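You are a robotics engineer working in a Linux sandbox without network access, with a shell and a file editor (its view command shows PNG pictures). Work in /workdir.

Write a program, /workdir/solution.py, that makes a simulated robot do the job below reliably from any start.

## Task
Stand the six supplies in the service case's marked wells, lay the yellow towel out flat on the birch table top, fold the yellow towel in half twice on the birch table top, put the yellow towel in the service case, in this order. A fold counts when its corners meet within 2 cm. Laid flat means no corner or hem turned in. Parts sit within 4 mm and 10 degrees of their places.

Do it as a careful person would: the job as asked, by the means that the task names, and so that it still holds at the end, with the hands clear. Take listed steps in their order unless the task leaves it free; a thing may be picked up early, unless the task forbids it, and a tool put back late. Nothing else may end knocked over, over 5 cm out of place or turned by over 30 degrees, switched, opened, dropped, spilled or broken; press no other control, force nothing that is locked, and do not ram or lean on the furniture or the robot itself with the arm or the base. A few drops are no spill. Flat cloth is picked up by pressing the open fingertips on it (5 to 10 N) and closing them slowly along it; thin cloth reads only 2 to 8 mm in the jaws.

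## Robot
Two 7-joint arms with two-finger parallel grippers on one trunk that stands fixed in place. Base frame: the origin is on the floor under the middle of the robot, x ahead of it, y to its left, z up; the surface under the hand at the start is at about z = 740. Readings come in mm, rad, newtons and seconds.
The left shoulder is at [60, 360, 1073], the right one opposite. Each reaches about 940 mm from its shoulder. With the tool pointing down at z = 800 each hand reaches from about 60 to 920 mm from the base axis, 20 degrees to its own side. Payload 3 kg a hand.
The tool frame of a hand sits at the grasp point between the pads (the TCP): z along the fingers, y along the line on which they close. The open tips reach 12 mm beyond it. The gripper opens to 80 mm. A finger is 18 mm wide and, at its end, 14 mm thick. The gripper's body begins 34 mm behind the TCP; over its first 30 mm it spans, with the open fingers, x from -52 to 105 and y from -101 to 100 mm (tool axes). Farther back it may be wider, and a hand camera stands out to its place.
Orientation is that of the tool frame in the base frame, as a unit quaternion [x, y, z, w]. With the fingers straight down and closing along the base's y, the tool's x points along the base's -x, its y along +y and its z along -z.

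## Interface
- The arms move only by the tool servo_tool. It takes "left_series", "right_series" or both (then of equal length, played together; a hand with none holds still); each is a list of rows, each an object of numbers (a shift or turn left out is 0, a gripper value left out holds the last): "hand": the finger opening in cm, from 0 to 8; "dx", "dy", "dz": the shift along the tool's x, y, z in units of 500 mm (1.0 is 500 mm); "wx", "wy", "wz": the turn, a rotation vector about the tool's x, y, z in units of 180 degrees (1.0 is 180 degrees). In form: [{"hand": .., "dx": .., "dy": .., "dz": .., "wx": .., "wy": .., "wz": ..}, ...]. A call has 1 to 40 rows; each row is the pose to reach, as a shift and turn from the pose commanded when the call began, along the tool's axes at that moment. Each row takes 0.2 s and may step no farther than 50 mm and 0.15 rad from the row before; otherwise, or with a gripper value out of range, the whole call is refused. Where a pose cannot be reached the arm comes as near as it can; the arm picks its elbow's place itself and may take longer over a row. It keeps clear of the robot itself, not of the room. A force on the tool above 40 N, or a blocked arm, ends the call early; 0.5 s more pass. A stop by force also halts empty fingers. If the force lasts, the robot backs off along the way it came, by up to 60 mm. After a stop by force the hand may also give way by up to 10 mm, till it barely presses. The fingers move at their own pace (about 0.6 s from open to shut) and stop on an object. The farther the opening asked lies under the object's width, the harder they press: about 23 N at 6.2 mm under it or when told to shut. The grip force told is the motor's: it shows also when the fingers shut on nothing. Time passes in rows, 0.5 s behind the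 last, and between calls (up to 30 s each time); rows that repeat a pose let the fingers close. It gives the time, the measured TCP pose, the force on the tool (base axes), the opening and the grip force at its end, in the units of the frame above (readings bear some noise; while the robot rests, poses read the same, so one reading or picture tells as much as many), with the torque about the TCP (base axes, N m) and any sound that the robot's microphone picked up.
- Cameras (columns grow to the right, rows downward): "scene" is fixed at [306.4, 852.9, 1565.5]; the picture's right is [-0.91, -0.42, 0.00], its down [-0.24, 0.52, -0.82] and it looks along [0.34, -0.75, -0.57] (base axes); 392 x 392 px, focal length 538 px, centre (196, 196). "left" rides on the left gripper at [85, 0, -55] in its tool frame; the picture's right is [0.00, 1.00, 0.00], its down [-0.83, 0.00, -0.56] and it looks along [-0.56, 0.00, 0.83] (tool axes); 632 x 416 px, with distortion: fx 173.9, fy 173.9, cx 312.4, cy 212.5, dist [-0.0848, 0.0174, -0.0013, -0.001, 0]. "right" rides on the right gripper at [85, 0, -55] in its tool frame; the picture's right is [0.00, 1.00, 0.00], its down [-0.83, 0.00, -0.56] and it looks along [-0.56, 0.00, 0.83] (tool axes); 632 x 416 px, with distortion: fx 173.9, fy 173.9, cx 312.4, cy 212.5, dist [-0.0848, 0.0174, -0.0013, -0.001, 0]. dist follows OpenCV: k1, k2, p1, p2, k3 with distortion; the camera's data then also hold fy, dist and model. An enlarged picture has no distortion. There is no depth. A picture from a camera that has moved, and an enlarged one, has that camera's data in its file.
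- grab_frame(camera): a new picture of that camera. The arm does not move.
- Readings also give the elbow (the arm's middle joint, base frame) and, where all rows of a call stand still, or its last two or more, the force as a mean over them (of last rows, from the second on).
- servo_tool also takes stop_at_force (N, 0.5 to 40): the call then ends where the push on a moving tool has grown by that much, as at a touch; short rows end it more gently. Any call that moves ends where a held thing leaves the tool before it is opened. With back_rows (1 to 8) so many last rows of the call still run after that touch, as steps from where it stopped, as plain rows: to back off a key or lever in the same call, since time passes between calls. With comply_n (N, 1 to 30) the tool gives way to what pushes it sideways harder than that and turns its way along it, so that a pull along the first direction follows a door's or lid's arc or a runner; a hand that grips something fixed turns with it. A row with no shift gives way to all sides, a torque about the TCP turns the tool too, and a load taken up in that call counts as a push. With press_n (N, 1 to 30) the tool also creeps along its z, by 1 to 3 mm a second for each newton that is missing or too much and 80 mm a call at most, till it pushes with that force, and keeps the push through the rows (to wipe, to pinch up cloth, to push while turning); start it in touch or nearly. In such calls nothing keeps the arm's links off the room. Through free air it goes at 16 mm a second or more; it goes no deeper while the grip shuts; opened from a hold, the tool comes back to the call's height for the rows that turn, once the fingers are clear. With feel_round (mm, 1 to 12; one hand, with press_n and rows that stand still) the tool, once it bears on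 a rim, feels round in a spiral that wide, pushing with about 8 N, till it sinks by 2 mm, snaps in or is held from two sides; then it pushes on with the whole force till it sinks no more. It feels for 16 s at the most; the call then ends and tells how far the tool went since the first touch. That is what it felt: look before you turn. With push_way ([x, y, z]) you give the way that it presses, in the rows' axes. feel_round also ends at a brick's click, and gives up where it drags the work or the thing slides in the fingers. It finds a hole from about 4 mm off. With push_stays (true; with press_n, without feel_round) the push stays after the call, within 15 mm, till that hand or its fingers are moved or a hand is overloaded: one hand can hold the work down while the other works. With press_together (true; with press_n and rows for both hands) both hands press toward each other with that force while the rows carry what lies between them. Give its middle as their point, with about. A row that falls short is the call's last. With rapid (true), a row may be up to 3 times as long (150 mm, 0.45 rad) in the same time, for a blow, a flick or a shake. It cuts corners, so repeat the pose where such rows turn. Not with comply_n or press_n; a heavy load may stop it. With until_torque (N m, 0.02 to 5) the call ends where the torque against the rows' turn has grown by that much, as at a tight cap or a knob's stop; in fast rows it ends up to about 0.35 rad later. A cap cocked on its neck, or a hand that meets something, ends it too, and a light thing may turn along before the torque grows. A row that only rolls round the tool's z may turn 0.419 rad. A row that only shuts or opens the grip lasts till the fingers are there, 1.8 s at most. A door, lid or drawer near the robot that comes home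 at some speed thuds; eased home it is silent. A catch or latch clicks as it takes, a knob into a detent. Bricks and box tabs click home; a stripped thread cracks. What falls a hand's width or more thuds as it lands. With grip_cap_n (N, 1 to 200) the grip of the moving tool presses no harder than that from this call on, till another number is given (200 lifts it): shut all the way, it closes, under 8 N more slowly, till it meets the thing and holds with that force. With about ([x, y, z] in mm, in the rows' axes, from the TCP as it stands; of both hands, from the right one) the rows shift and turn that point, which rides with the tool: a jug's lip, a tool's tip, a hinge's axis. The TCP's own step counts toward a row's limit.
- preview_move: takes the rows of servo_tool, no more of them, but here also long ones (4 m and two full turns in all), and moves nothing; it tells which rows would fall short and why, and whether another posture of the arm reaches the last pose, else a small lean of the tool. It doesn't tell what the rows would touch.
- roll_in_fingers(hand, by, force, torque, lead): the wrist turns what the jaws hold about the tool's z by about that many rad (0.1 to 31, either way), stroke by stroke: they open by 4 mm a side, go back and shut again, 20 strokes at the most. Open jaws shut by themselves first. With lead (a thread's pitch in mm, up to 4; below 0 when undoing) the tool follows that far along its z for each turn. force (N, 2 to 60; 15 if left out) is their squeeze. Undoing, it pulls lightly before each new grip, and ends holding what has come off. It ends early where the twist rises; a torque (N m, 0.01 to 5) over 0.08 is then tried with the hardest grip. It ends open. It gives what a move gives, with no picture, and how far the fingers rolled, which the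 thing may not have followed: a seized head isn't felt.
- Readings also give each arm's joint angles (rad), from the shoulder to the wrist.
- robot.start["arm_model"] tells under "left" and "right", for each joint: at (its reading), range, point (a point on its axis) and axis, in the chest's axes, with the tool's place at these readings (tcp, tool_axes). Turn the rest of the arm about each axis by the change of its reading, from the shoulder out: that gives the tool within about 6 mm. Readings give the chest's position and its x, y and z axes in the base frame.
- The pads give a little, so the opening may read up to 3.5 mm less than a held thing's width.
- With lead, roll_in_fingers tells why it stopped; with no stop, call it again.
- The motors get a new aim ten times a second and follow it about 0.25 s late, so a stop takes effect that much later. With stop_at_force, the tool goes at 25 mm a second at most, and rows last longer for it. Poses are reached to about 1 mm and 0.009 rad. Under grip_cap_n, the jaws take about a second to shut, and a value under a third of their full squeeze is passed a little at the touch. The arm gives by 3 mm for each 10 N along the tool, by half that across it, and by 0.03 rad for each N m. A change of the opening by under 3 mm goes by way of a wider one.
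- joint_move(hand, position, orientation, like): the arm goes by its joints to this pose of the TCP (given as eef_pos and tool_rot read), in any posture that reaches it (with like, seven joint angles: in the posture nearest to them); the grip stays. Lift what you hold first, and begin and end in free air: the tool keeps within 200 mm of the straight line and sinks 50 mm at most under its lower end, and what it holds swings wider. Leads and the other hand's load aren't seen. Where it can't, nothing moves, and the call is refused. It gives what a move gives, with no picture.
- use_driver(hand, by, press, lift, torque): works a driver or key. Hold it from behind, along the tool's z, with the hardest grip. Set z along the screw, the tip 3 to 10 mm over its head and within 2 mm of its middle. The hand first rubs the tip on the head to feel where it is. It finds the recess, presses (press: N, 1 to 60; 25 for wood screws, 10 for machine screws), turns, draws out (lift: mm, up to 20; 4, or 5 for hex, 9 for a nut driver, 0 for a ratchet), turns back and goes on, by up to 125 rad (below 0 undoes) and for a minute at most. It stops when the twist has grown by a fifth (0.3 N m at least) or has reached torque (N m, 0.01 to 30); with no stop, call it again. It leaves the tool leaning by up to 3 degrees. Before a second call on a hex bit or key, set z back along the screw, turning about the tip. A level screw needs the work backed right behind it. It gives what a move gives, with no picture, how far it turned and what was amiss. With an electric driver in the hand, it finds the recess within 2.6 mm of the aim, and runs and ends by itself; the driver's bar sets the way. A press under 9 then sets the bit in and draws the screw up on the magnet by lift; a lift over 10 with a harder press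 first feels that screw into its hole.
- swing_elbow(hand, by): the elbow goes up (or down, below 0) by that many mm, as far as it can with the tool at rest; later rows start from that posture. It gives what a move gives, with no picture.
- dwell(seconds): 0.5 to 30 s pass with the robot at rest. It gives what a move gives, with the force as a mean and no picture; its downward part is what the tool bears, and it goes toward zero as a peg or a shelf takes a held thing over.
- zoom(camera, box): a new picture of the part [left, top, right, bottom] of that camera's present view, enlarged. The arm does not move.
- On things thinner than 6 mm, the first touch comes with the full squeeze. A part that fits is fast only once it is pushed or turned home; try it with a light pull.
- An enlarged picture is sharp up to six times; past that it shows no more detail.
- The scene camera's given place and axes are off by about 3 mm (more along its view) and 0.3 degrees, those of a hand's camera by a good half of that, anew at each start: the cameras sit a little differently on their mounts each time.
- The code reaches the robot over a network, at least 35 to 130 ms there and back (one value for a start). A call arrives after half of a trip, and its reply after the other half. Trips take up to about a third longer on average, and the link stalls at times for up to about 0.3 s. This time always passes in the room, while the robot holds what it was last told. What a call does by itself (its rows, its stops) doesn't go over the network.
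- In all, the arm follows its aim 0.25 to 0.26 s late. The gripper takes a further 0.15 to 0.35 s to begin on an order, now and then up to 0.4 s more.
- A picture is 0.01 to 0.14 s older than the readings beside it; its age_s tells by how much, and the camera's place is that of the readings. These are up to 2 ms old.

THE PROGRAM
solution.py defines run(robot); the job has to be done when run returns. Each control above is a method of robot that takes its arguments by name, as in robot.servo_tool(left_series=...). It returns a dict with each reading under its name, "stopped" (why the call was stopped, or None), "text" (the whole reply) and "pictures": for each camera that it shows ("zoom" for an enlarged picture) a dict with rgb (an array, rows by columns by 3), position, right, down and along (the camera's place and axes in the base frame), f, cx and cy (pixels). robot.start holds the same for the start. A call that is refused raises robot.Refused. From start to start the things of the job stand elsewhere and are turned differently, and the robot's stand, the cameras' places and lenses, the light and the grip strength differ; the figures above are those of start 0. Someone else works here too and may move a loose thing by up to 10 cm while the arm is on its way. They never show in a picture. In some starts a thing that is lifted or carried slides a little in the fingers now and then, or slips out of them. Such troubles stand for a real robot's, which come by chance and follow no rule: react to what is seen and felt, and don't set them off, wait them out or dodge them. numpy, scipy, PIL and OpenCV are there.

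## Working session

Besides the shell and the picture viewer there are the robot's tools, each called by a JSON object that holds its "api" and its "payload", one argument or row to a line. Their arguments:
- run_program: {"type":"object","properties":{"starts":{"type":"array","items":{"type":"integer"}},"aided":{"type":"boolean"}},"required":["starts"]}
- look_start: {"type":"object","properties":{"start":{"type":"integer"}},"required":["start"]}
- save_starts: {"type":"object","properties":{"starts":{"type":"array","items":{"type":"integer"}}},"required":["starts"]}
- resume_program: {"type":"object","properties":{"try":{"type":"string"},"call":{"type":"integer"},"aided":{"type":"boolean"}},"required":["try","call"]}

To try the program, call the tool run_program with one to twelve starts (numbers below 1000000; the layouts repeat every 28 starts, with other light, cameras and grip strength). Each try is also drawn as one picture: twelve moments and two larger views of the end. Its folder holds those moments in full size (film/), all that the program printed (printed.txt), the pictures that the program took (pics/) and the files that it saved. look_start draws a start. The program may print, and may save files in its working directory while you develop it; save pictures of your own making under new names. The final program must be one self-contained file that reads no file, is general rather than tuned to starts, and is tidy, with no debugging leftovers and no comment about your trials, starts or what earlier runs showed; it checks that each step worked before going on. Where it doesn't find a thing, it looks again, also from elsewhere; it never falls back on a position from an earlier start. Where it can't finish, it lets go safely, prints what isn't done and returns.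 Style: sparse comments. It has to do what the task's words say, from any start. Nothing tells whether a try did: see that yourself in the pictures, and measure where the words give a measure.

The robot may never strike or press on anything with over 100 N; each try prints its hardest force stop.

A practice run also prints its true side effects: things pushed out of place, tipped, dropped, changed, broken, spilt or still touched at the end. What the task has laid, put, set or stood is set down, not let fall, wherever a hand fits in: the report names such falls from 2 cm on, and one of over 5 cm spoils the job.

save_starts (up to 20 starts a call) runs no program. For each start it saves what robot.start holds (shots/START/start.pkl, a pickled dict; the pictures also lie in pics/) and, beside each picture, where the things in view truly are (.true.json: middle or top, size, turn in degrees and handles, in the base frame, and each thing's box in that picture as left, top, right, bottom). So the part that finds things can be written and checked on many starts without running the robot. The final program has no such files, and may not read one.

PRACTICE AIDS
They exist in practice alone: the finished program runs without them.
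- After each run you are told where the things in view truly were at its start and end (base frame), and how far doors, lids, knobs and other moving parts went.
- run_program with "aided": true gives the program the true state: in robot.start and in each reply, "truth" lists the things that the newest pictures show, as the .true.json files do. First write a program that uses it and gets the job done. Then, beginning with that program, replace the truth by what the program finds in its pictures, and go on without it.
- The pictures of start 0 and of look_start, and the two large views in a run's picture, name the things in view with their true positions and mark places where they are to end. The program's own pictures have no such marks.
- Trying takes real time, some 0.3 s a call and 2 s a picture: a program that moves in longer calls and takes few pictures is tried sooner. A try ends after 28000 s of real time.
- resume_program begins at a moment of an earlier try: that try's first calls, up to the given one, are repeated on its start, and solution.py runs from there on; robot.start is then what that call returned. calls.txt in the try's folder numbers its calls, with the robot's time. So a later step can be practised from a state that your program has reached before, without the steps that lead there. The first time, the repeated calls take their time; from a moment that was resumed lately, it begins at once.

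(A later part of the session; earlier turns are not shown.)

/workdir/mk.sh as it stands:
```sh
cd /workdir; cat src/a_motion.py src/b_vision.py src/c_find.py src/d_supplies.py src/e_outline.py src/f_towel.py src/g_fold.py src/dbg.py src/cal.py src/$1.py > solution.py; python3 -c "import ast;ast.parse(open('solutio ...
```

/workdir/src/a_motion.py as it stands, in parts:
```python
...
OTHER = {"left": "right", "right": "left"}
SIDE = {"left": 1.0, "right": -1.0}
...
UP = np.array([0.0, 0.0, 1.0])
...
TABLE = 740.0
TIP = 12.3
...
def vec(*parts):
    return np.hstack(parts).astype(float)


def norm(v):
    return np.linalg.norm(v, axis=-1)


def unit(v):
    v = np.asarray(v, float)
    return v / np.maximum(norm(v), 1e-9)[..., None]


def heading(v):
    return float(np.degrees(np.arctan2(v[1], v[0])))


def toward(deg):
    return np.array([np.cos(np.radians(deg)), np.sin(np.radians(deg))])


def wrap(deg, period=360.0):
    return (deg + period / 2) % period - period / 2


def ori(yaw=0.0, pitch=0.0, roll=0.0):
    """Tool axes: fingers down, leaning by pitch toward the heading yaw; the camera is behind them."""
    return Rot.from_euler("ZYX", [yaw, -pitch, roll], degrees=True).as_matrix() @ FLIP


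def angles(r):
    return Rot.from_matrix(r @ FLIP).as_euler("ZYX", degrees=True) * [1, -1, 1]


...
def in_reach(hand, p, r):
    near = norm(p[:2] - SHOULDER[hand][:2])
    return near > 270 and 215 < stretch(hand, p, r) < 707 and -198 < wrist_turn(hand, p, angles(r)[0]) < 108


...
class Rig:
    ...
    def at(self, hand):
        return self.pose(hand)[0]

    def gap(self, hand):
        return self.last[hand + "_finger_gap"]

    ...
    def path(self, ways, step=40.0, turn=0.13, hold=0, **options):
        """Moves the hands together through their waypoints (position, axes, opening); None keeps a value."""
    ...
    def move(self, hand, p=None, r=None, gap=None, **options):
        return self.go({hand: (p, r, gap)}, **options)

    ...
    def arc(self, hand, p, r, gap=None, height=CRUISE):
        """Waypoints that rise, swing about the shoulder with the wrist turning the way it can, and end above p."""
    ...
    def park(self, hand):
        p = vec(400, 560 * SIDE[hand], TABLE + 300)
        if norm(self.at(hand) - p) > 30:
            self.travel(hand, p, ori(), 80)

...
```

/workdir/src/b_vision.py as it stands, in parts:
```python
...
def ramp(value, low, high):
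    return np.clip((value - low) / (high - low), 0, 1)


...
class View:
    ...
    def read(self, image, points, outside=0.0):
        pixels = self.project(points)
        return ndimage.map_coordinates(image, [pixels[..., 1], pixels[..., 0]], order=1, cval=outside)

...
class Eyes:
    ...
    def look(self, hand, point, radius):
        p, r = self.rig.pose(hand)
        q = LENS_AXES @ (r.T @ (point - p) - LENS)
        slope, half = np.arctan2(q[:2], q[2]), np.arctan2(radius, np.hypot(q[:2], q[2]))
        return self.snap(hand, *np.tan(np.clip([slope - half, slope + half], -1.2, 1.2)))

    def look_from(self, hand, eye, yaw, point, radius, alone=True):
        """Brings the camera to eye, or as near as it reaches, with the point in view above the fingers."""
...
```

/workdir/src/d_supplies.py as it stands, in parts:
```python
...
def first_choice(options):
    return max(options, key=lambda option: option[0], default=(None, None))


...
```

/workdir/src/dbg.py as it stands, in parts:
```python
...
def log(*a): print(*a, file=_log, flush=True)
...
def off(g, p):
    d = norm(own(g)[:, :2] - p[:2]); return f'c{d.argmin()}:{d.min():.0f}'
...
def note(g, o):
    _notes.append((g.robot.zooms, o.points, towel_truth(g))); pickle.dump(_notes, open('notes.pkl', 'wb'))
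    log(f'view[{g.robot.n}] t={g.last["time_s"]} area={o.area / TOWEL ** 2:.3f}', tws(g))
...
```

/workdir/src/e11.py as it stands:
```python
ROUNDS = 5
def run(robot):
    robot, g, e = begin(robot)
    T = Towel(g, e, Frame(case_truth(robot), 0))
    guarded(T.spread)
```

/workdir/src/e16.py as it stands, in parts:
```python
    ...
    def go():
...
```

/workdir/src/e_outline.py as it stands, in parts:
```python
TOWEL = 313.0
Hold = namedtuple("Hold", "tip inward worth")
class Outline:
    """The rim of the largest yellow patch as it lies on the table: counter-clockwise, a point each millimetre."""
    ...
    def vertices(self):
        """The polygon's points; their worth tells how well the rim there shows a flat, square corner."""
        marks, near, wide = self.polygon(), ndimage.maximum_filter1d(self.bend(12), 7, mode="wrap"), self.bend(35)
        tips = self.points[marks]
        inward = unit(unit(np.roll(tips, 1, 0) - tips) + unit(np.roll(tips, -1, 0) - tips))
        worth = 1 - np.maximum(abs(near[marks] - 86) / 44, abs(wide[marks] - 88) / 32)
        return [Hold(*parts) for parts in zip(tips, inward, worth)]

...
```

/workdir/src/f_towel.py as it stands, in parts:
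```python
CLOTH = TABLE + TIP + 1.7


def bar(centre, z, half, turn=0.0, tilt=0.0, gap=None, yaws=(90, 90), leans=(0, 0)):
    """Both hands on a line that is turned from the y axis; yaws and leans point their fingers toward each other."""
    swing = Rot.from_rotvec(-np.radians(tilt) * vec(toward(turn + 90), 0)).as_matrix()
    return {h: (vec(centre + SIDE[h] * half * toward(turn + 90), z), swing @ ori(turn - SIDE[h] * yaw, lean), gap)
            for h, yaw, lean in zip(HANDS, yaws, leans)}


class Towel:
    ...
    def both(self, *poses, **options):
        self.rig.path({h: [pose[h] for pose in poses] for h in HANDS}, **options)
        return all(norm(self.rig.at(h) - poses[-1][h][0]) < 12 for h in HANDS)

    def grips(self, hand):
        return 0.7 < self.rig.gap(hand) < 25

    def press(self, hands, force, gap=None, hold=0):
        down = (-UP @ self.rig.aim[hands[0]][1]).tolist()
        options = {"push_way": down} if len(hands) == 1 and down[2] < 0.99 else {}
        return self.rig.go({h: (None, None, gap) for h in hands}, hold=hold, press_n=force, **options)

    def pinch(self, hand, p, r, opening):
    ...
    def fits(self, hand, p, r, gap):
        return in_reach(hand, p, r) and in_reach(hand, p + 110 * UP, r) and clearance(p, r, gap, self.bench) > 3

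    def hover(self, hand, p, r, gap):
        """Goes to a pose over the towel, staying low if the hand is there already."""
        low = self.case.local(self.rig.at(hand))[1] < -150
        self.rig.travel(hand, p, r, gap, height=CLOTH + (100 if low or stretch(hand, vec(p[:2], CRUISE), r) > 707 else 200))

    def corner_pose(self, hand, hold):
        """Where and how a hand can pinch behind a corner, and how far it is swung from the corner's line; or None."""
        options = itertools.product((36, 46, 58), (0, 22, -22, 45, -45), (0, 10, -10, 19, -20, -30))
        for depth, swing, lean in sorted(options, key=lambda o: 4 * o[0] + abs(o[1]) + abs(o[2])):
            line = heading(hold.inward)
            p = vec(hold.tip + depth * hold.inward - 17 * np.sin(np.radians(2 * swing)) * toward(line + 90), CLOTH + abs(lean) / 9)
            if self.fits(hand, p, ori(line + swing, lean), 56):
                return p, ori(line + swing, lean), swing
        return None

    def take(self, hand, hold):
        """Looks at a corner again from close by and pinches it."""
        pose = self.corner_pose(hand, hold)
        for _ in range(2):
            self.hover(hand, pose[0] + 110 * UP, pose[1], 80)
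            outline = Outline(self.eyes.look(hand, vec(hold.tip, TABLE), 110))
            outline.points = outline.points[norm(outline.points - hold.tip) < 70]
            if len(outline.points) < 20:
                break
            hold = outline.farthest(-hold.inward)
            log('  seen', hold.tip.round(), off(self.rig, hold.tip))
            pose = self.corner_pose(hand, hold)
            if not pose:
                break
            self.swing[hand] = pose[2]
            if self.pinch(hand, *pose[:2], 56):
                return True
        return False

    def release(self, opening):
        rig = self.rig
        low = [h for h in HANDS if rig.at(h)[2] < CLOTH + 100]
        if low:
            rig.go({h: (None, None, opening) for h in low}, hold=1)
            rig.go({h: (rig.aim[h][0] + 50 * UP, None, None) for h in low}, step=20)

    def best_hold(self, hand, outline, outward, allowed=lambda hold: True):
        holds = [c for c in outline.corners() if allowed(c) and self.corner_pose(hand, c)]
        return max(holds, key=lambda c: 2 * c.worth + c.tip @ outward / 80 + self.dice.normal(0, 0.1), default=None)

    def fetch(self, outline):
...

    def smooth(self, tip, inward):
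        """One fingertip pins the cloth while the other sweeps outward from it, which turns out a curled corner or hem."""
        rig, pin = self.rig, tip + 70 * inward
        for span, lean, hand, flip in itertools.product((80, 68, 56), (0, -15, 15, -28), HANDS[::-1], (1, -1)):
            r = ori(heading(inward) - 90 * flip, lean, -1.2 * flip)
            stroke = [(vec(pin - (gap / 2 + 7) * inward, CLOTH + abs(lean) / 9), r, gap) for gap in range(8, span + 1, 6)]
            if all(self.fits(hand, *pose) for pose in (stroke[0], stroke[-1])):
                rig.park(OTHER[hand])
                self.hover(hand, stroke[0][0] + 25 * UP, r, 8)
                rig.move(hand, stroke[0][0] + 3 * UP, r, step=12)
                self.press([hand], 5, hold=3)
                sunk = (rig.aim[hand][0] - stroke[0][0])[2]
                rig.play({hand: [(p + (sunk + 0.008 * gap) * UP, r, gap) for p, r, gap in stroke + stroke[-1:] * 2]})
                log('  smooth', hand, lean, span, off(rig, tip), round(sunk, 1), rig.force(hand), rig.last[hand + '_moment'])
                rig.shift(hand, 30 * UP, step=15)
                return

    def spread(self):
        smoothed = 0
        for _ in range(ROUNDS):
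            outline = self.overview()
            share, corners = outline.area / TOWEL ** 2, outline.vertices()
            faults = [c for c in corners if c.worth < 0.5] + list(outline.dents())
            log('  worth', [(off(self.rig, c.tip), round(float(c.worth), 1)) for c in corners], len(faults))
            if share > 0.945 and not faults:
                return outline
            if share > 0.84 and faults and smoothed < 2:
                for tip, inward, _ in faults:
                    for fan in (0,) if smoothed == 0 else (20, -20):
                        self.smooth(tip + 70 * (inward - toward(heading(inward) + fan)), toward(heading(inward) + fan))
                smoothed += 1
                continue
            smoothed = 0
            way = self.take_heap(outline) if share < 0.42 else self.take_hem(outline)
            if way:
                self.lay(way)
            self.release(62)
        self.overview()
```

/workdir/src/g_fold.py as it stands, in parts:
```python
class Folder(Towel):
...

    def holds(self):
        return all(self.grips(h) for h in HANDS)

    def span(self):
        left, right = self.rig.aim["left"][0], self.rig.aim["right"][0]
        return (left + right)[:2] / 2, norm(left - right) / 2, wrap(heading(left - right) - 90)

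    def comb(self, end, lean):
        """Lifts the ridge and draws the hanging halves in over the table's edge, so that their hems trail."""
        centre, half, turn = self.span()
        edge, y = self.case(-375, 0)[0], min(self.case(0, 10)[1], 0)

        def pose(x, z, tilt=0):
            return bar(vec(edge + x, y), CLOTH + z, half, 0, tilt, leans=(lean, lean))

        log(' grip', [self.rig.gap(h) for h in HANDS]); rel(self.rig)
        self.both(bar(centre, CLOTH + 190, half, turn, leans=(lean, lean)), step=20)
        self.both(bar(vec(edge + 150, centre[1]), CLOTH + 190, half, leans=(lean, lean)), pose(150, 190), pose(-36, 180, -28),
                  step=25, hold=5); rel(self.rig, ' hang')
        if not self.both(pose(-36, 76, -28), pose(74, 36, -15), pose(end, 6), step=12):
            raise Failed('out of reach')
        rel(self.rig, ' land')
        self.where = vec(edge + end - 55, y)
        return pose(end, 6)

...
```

View /workdir/v/a.png

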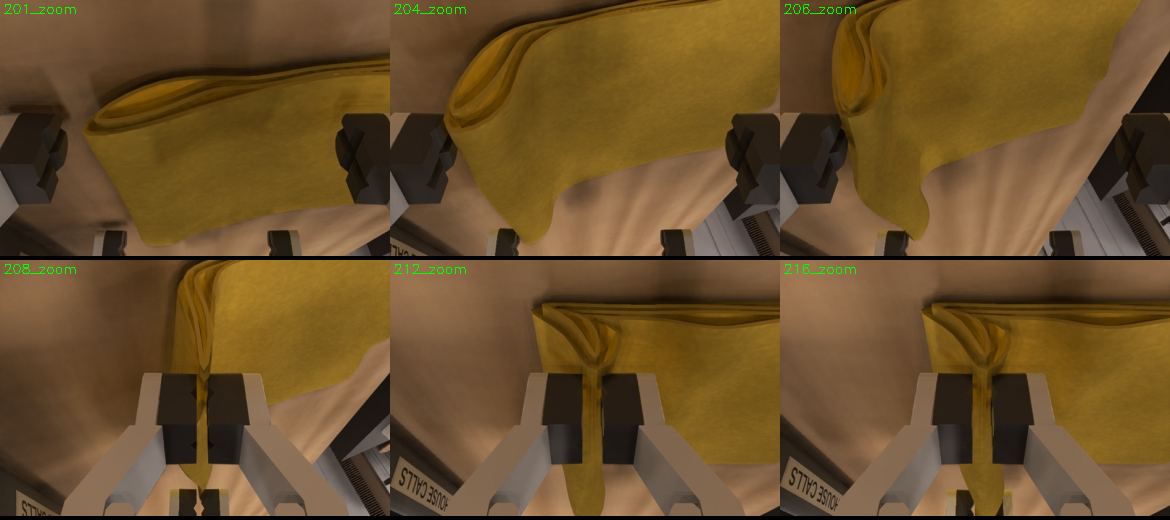

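```bash
cd /workdir; N=046 C=6 X='pinch\|seen\|smooth\|worth\|\[[0-9]*\] [a-su-z]' W=110 sh tl.sh
```

```text
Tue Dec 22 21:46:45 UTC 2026
== runs/046_start0
view[7] t=11.5 area=0.194 own=[[778,-180,751],[730,-235,741],[642,-309,751],[615,-114,741]] open=0.19 top=813.
view[17] t=34.6 area=0.442 own=[[646,-61,741],[648,-237,742],[485,-283,746],[405,-72,761]] open=0.44 top=796.0
 taut 199 2.9 2.7
view[36] t=82.2 area=0.630 own=[[589,-256,745],[611,-332,743],[368,-384,743],[388,-127,777]] open=0.63 top=778
 hem 1 -79 279 [(0.9, -79), (0.7, -99), (0.2, 1)]
 taut 239 2.1 11.8
view[64] t=146.1 area=0.834 own=[[409,-138,743],[658,-132,742],[678,-411,749],[373,-373,743]] open=0.83 top=76
 hem -1 -7 271 [(0.9, 6), (0.2, -89), (1.2, -7)]
 taut 225 3.7 1.8
view[89] t=204.4 area=0.717 own=[[346,-154,741],[627,-105,752],[610,-404,742],[432,-363,741]] open=0.71 top=77
 hem 1 -3 297 [(1.7, -3), (0.9, -86), (-0.2, 9)]
 taut 231 2.8 2.7
view[115] t=270.6 area=0.826 own=[[396,-92,741],[666,-130,768],[681,-369,741],[397,-407,741]] open=0.83 top=77
 hem -1 0 311 [(0.0, 5), (0.7, -95), (1.9, 0)]
 taut 243 2.5 2.6
view[140] t=327.4 area=0.766 own=[[350,-113,744],[614,-129,762],[644,-379,741],[363,-399,741]] open=0.76 top=7
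== runs/046_start1
view[7] t=10.8 area=0.220 own=[[678,-277,741],[652,-369,741],[542,-382,756],[547,-207,741]] open=0.22 top=816.
view[17] t=35.7 area=0.289 own=[[611,-244,741],[646,-364,750],[498,-358,770],[408,-211,743]] open=0.29 top=786
view[23] t=48.3 area=0.294 own=[[611,-244,741],[646,-364,750],[501,-361,768],[403,-213,741]] open=0.29 top=785
view[33] t=71.2 area=0.276 own=[[559,-238,741],[602,-380,744],[457,-342,774],[398,-232,774]] open=0.27 top=784
view[40] t=84.6 area=0.305 own=[[559,-238,741],[601,-383,743],[458,-341,772],[371,-219,741]] open=0.3 top=783.
view[50] t=104.6 area=0.263 own=[[510,-213,741],[567,-374,743],[506,-354,758],[385,-232,744]] open=0.27 top=78
view[57] t=117.5 area=0.311 own=[[505,-210,741],[567,-375,743],[503,-357,758],[362,-209,741]] open=0.31 top=78
view[67] t=141.7 area=0.255 own=[[502,-200,741],[553,-372,743],[512,-340,748],[412,-238,742]] open=0.28 top=78
view[73] t=154.9 area=0.283 own=[[502,-199,741],[553,-372,743],[511,-341,748],[406,-235,742]] open=0.29 top=79
view[83] t=177.2 area=0.153 own=[[402,-222,758],[538,-283,750],[410,-332,749],[385,-139,741]] open=0.25 top=78
view[89] t=189.3 area=0.251 own=[[416,-208,751],[540,-283,748],[410,-335,743],[384,-138,741]] open=0.25 top=78
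== runs/046_start2
view[7] t=10.4 area=0.284 own=[[688,-130,744],[641,-169,741],[538,-218,741],[514,-4,741]] open=0.29 top=802.0 
view[18] t=31.9 area=0.293 own=[[656,-94,741],[627,-175,741],[431,-168,743],[422,-34,744]] open=0.32 top=794.0
 taut 220 2.9 2.9
view[38] t=89.6 area=0.483 own=[[568,-292,741],[456,-361,749],[436,-169,741],[419,-80,742]] open=0.48 top=783.
 hem 1 35 258 [(0.5, 35), (-0.4, 12)]
 taut 200 5.3 2.4
view[64] t=150.7 area=0.553 own=[[676,-333,750],[387,-257,755],[461,-94,744],[687,-75,741]] open=0.56 top=790.
 hem -1 -83 244 [(0.1, -1), (0.3, -83)]
 taut 253 4.5 3.8
view[89] t=214.9 area=0.577 own=[[598,-125,748],[500,-337,741],[387,-310,741],[327,-63,742]] open=0.56 top=778
 hem -1 -103 277 [(0.6, -21), (0.8, -103), (0.6, 5)]
   REFUSED joint_move it found no way there; nothing moved
view[107] t=249.4 area=0.571 own=[[580,-110,746],[501,-337,741],[387,-310,741],[310,-81,748]] open=0.56 top=77
 hem 1 -16 268 [(0.7, -16), (0.7, -99), (0.5, 8)]
 taut 198 3.8 3.5
view[132] t=314.3 area=0.645 own=[[662,-78,741],[657,-320,741],[403,-300,741],[401,-83,741]] open=0.64 top=776
== runs/046_start3
view[7] t=9.8 area=0.298 own=[[707,-152,744],[634,-182,741],[528,-202,742],[582,13,741]] open=0.31 top=810.0 
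view[18] t=34.6 area=0.375 own=[[665,-81,741],[624,-190,741],[489,-199,743],[428,4,743]] open=0.39 top=804.0 
 taut 296 1.9 3.5
view[40] t=87.9 area=0.503 own=[[588,-202,741],[397,-348,741],[534,-216,741],[396,25,741]] open=0.51 top=769.0
 hem 1 40 293 [(0.4, -48), (1.1, 40), (0.7, -10)]
 taut 224 2.5 2.6
view[66] t=154.1 area=0.767 own=[[676,-290,741],[397,-270,751],[409,-37,741],[683,-11,741]] open=0.77 top=777.
 hem -1 -3 269 [(0.9, -93), (0.3, -1), (0.7, -91), (1.3, -3)]
 taut 196 2.4 2.1
view[93] t=217.2 area=0.744 own=[[634,-306,741],[385,-288,751],[376,-11,741],[616,1,746]] open=0.75 top=774.0 
 hem 1 3 305 [(0.6, -95), (1.9, 3), (0.3, -87), (0.1, -1)]
 taut 225 2.3 3.7
view[118] t=279.7 area=0.809 own=[[666,-304,742],[400,-290,751],[394,-45,741],[674,-3,757]] open=0.81 top=769.
 hem -1 0 276 [(0.8, -92), (0.8, -2), (1.0, -87), (1.3, 0)]
 taut 197 2.9 2.8
view[145] t=341.3 area=0.648 own=[[632,-264,741],[372,-269,756],[381,-54,741],[590,-23,761]] open=0.64 top=772
== runs/046_start4
view[7] t=10.1 area=0.251 own=[[726,-203,745],[685,-253,741],[579,-325,741],[537,-125,759]] open=0.25 top=808.
view[17] t=31.4 area=0.386 own=[[652,-93,741],[645,-273,750],[509,-243,767],[382,-72,767]] open=0.4 top=800.0 
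 taut 219 3.2 2.3
view[39] t=86.8 area=0.623 own=[[624,-222,741],[468,-471,757],[510,-312,741],[375,-108,755]] open=0.62 top=767
 hem 1 -31 295 [(1.1, -31), (0.4, 1)]
 taut 229 3.0 2.4
view[64] t=151.4 area=0.906 own=[[662,-108,755],[675,-407,754],[391,-439,745],[378,-124,749]] open=0.9 top=761
view[79] t=182.9 area=0.945 own=[[687,-106,750],[677,-408,754],[390,-434,746],[385,-120,749]] open=0.94 top=75
view[94] t=212.5 area=0.947 own=[[686,-106,749],[677,-408,754],[390,-434,746],[385,-120,749]] open=0.94 top=75
== runs/046_start5
view[7] t=10.5 area=0.298 own=[[691,-151,744],[638,-194,741],[530,-226,741],[559,-28,741]] open=0.3 top=804.0 
view[17] t=33.4 area=0.350 own=[[641,-60,741],[634,-190,741],[472,-177,745],[399,-15,741]] open=0.35 top=793.0
 taut 261 2.8 3.2
view[39] t=89.0 area=0.586 own=[[597,-221,741],[389,-403,752],[481,-209,741],[395,-18,743]] open=0.58 top=772.
 hem 1 44 283 [(0.8, -49), (1.0, 44), (0.8, 11)]
 taut 231 2.4 2.5
view[67] t=153.9 area=0.924 own=[[674,-347,745],[388,-349,758],[372,-42,745],[669,-53,741]] open=0.92 top=758.
 hem -1 2 312 [(0.6, 1), (1.1, -92), (1.9, 2)]
 taut 252 2.3 2.3
view[92] t=209.5 area=0.809 own=[[592,-386,742],[340,-333,752],[345,-68,747],[654,-82,741]] open=0.8 top=771.0
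 hem 1 -11 306 [(0.6, -101), (1.9, -11), (1.3, -93), (0.2, -2)]
 taut 236 2.3 2.6
view[117] t=271.4 area=0.872 own=[[690,-354,743],[409,-359,759],[403,-52,748],[698,-79,762]] open=0.87 top=771
view[144] t=321.7 area=0.962 own=[[719,-368,742],[420,-361,759],[418,-55,748],[724,-79,741]] open=0.96 top=759
```

View /workdir/v/a.png

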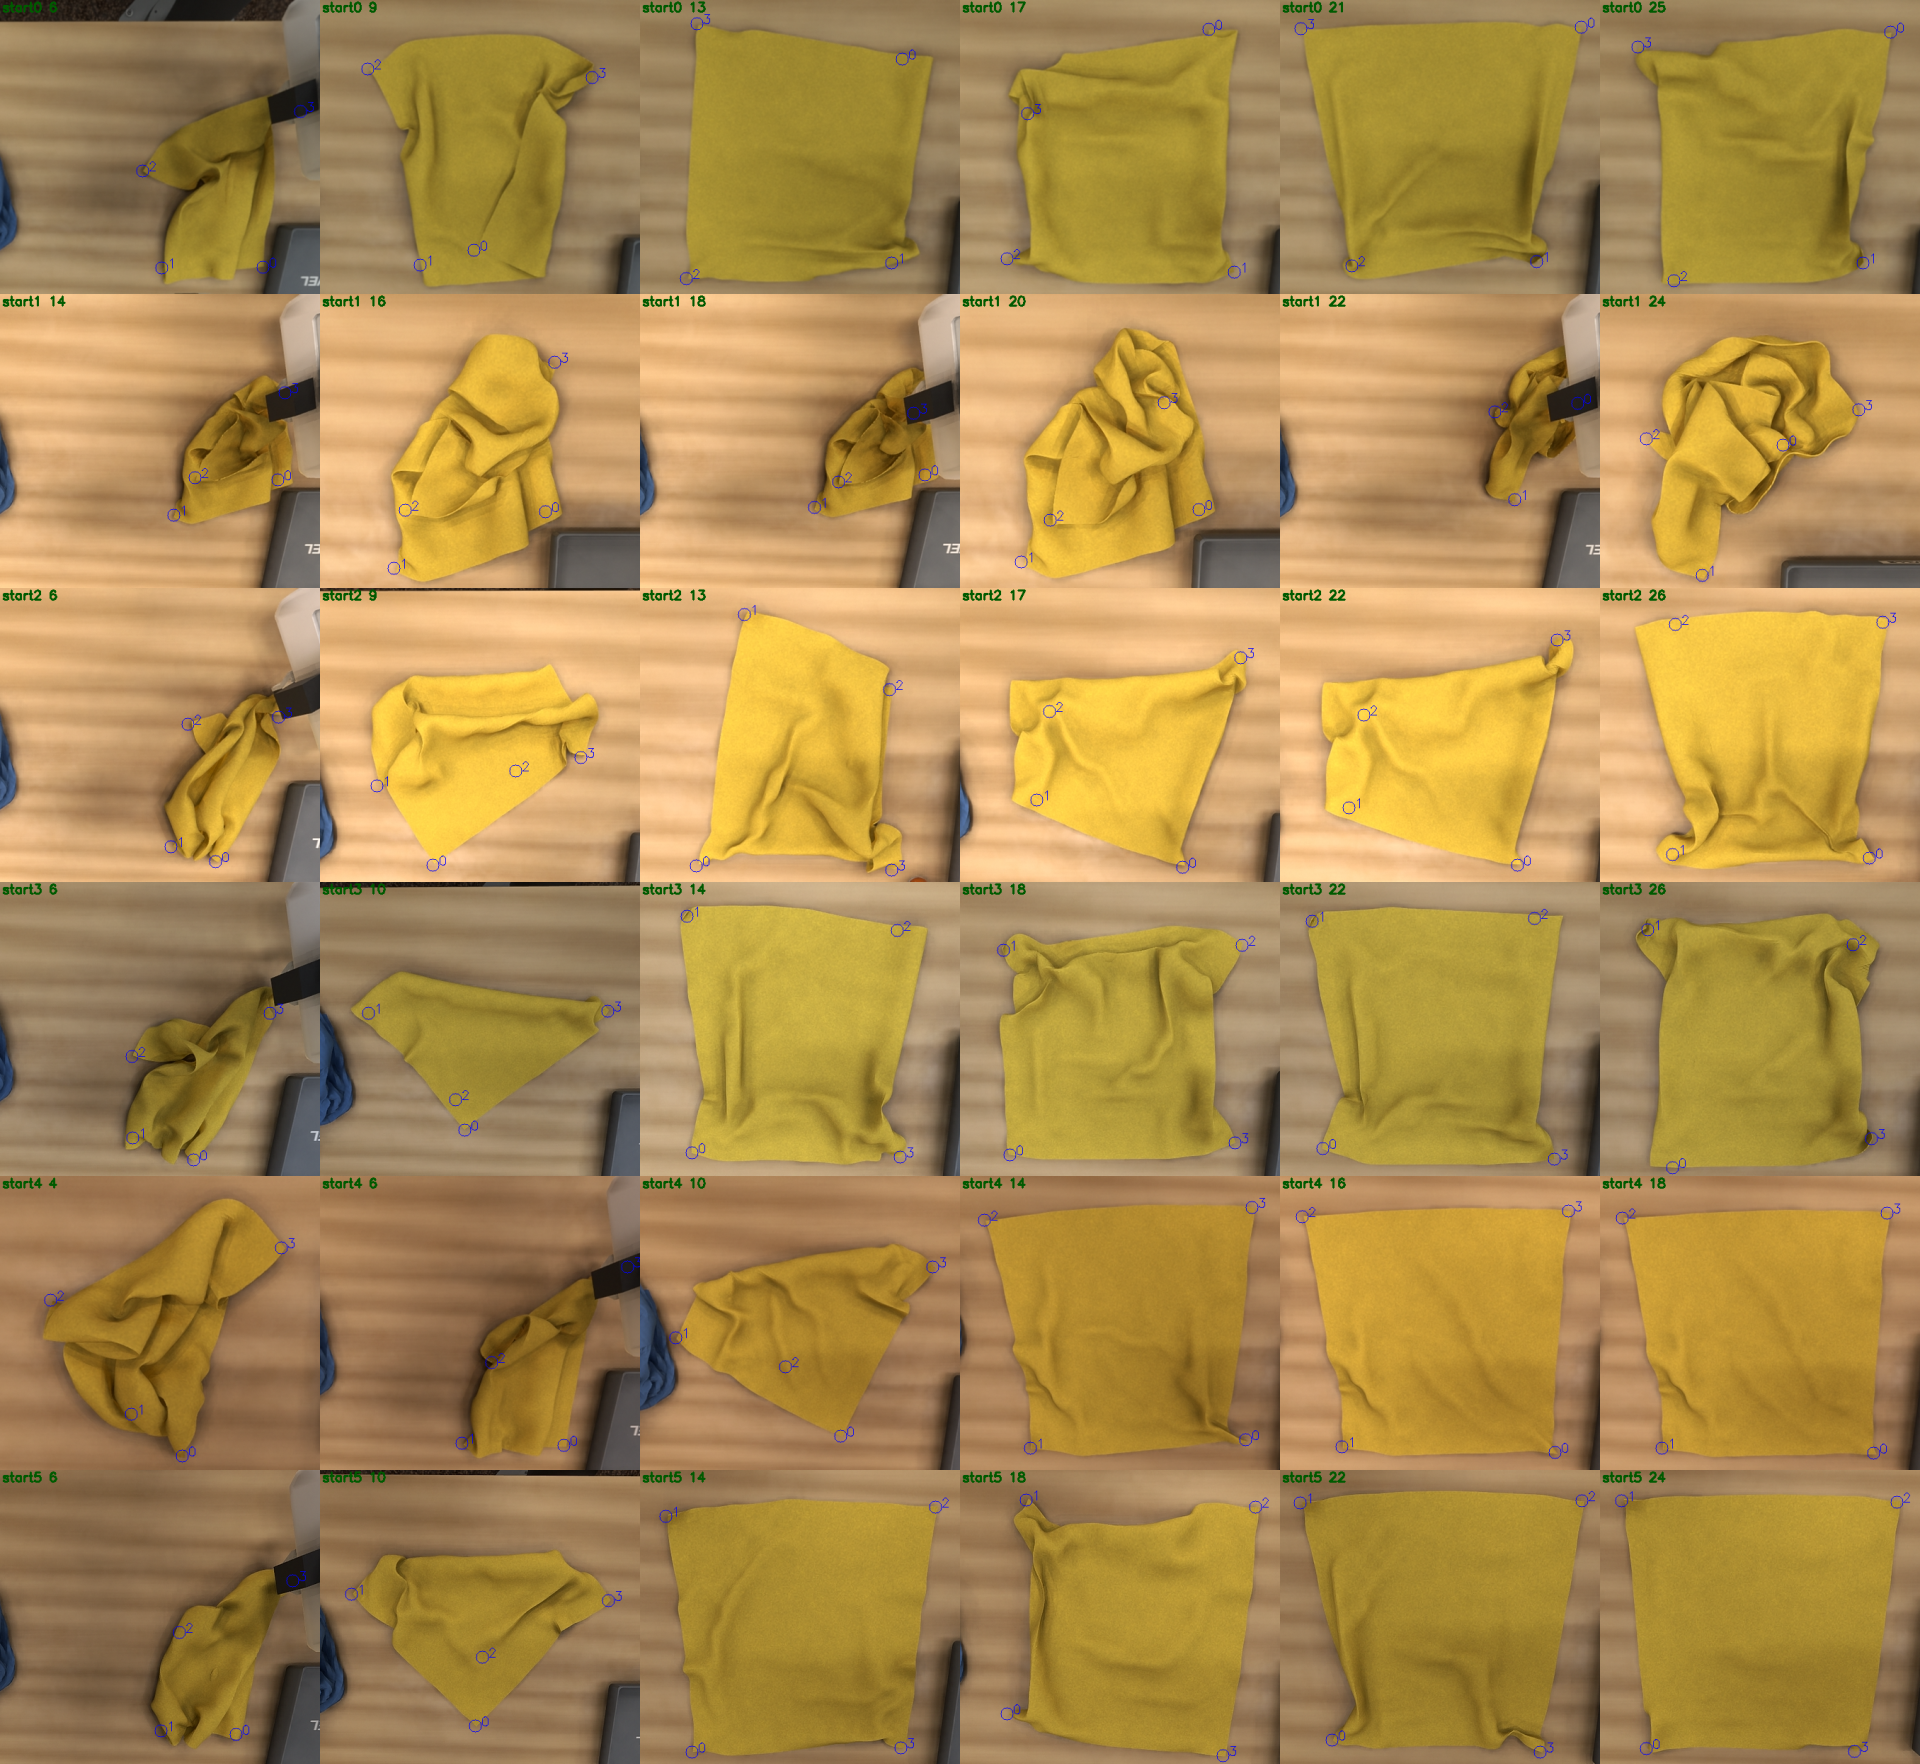

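```bash
cd /workdir && cp src/f_towel.py /tmp/f_old.py && python3 - <<'EOF'
s=open('src/f_towel.py').read()
a=s.index("    def corner_pose("); b=s.index("    def smooth(")
s=s[:a]+'''    def corner_pose(self, hand, hold):
        """Where and how a hand can pinch behind a corner, and how far it is swung from the corner's line; or None."""
        options = itertools.product((36, 46, 58), (0, 22, -22, 45, -45), (0, 10, -10, 19, -20, -30))
        for depth, swing, lean in sorted(options, key=lambda o: 4 * o[0] + abs(o[1]) + abs(o[2])):
            line = heading(hold.inward)
            p = vec(hold.tip + depth * hold.inward - 17 * np.sin(np.radians(2 * swing)) * toward(line + 90), CLOTH + abs(lean) / 9)
            if self.fits(hand, p, ori(line + swing, lean), 56):
                return Pinch(p, ori(line + swing, lean), 56, swing)
        return None

    def hem_pose(self, hand, hold, along, outline):
        """At a square corner, a pinch whose ridge runs along the hem leaves the towel its full width."""
        across = toward(heading(along) + 90)
        across = across * np.sign(across @ hold.inward)
        run, depth = ((outline.points - hold.tip) @ np.c_[along, across]).T
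        rim = [run[abs(depth - d) < 4].min(initial=99) for d in (10, 39, 68)]
        for lean in (0, 10, 19, -12) if max(rim) < 32 else ():
            p = vec(hold.tip + 39 * across + max(rim[0] + 14, rim[1] + 12, rim[2] + 4) * along, CLOTH + abs(lean) / 9)
            if self.fits(hand, p, ori(heading(along), lean), 48):
                return Pinch(p, ori(heading(along), lean), 48, None)
        return None

    def take(self, hand, hold, outline, along=None):
        """Looks at a corner again from close by and pinches it."""
        def plan():
            return along is not None and self.hem_pose(hand, hold, along, outline) or self.corner_pose(hand, hold)

        pose = plan()
        for _ in range(2):
            self.hover(hand, pose.place + 110 * UP, pose.axes, 80)
            outline = Outline(self.eyes.look(hand, vec(hold.tip, TABLE), 125))
            outline.points = outline.points[norm(outline.points - hold.tip) < 95]
            if len(outline.points) < 60:
                break
            hold = outline.farthest(-hold.inward)
            log('  seen', hold.tip.round(), off(self.rig, hold.tip))
            pose = plan()
            if not pose:
                break
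            self.swing[hand] = pose.swing
            if self.pinch(hand, *pose[:3]):
                return True
        return False

    def release(self, opening):
        """Opens the hands, but only low over the table."""
        rig = self.rig
        aloft = [h for h in HANDS if self.grips(h) and rig.at(h)[2] > CLOTH + 45]
        if aloft:
            inward = vec(self.case(-235, 0)[0] - np.mean([rig.at(h)[0] for h in aloft]), 0, 0)
            spots = {h: rig.aim[h][0] + inward for h in aloft}
            rig.path({h: [(p, ori(angles(rig.aim[h][1])[0], 7), None), (vec(p[:2], CLOTH + 20), None, None)]
                      for h, p in spots.items()}, step=20)
        low = [h for h in HANDS if rig.at(h)[2] < CLOTH + 100]
        if low:
            rig.go({h: (None, None, max(opening, rig.gap(h))) for h in low}, hold=1)
            rig.go({h: (rig.aim[h][0] + 50 * UP, None, None) for h in low}, step=20)

    def take_heap(self, outline):
        """One hand hangs the towel out by a corner and trails it; its far end is a corner too, for the other hand."""
        rig = self.rig
        options = [(2 * c.worth + norm(c.tip - outline.middle) / 80 + self.dice.normal(0, 0.1), (hand, c))
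                   for hand in HANDS for c in outline.corners() if self.corner_pose(hand, c)]
        if not options:
            return None
        first, hold = first_choice(options)[1]
        second, side, x = OTHER[first], SIDE[first], self.case(-205, 0)[0]
        rig.park(second)
        if not self.take(first, hold, outline):
            return None
        r = ori(self.swing[first] / 2 - 80 * side, 15)
        rig.move(first, vec(rig.at(first)[:2], CLOTH + 110), step=20)
        rig.path({first: rig.arc(first, vec(x, -190 * side, CLOTH + 420), r, height=0)}, step=25, hold=5)
        rig.move(first, vec(x, 240 * side, CLOTH + 15), r, step=25)
        spot = vec(x, -110 * side)
        outline = Outline(self.eyes.look_from(second, vec(x, -190 * side, TABLE + 380), 0, vec(spot, TABLE), 200, alone=False))
        note(rig, outline)
        tip = outline.farthest(vec(0, -side)).tip
        hold = Hold(tip, unit(outline.points[norm(outline.points - tip) < 55].mean(0) - tip), 1.0)
        ready = tip[1] * side < 30 and self.grips(first) and self.corner_pose(second, hold)
        return -1 if ready and self.take(second, hold, outline) else None

    def take_hem(self, outline):
        """Takes the ends of the side that is most like a whole hem; corners that have trailed are the surest."""
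        corners, options = outline.vertices(), []
        for a, b in zip(corners, corners[1:] + corners[:1]):
            trust = sum(0.8 if self.lead and abs(c.tip[0] - self.lead) > 140 else 0.4 for c in (a, b))
            for way, holds in ((-1, {"left": a, "right": b}), (1, {"left": b, "right": a})):
                turn, length = wrap(heading(holds["left"].tip - holds["right"].tip) - 90), norm(a.tip - b.tip)
                if -108 < turn < 50 and 215 < length < 350 and all(self.corner_pose(h, holds[h]) for h in HANDS):
                    doubt = abs(length - TOWEL) / (25 if trust > 1.5 else 70)
                    options.append((trust - doubt + self.dice.normal(0, 0.05), (holds, way, turn)))
        if not options:
            return self.take_heap(outline)
        holds, way, turn = first_choice(options)[1]
        log(' hem', way, round(turn), round(norm(holds['left'].tip - holds['right'].tip)), [(round(float(o[0]), 1), round(o[1][2])) for o in options])
        order = HANDS if turn > 15 else HANDS[::-1]
        self.rig.park(order[1])
        return way if all(self.take(h, holds[h], outline, toward(turn - 90 * SIDE[h])) for h in order) else None

    def lay(self, way):
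        """Lifts the towel, draws the held hem taut and trails it toward the robot (-1) or in over the table's edge (1)."""
        rig, top, home = self.rig, CLOTH + 320, vec(410, self.zone[1])
        centre, half, turn = self.span()
        half = np.clip(half - 15, 88, 130)
        rig.go({h: (vec(rig.at(h)[:2], CLOTH + 70), None, None) for h in HANDS}, step=20)
        self.both(*[bar(centre + t * (home - centre), CLOTH + 70 + 250 * t ** 1.5, half, (1 - t) * turn) for t in (0.3, 0.6, 1)],
                  step=30, hold=3)
        self.both(bar(home, top, 155), step=1.5, stop_at_force=3)
        half = max(self.span()[1] - 2, 88)
        log(' taut', round(2 * half + 4), rig.gap('left'), rig.gap('right'), self.swing.values())
        if not self.holds():
            return
        gathered = [h for h in HANDS if self.swing[h] is not None]
        yaws = [90 + ramp(half, 95, 125) * np.clip(40 * way - SIDE[h] * self.swing[h], -55, 55) if h in gathered else 90 for h in HANDS]

        def pose(x, z, tilt):
            return bar(vec(x, home[1]), z, half, 0, tilt, yaws=yaws)

        def farthest(limit, z, tilt):
            return next((x for x in range(limit, 400, -10) if all(in_reach(h, *p[:2]) for h, p in pose(x, z, tilt).items())), 400)

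        if way < 0:
            end = 370
            course = [(farthest(780, top, 35), top, 35)]
        else:
            edge, end = self.case(-375, 0)[0], farthest(650, CLOTH, 0)
            course = [(edge - 32, top, -35), (edge - 32, top - 130, -35), (edge + 130, top - 150, -25)]
        self.both(pose(*course[0]), step=20, hold=4)
        if self.both(*[pose(*c) for c in course[1:]], pose(end - 50 * way, CLOTH + 20, 0), pose(end - 52 * way, CLOTH + 2, 0), step=18):
            self.press(HANDS, 3, hold=3)
            self.press(HANDS, 3, 58)
            rig.go({h: (rig.aim[h][0] + [52 * way, SIDE[h] * (15 if h in gathered else 3), 0], None, None) for h in HANDS}, step=6, press_n=3)
            self.lead, self.where = end, vec(end - 120 * way, home[1])

'''+s[b:]
s=s.replace("CLOTH = TABLE + TIP + 1.7\n","CLOTH = TABLE + TIP + 1.7\nPinch = namedtuple(\"Pinch\", \"place axes opening swing\")\n")
g=open('src/g_fold.py').read()
a=g.index("    def holds("); b=g.index("    def comb(")
s=s.replace("    def press(",g[a:b]+"    def press(")
open('src/g_fold.py','w').write(g[:a]+g[b:])
s=s.replace("if share > 0.84 and faults and smoothed < 2:","if share > 0.89 and faults and smoothed < 2:")
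open('src/f_towel.py','w').write(s)
EOF
sed -i 's/ROUNDS = 5/ROUNDS = 4/' src/e11.py; sh mk.sh e11
```

```text
(no output)
```

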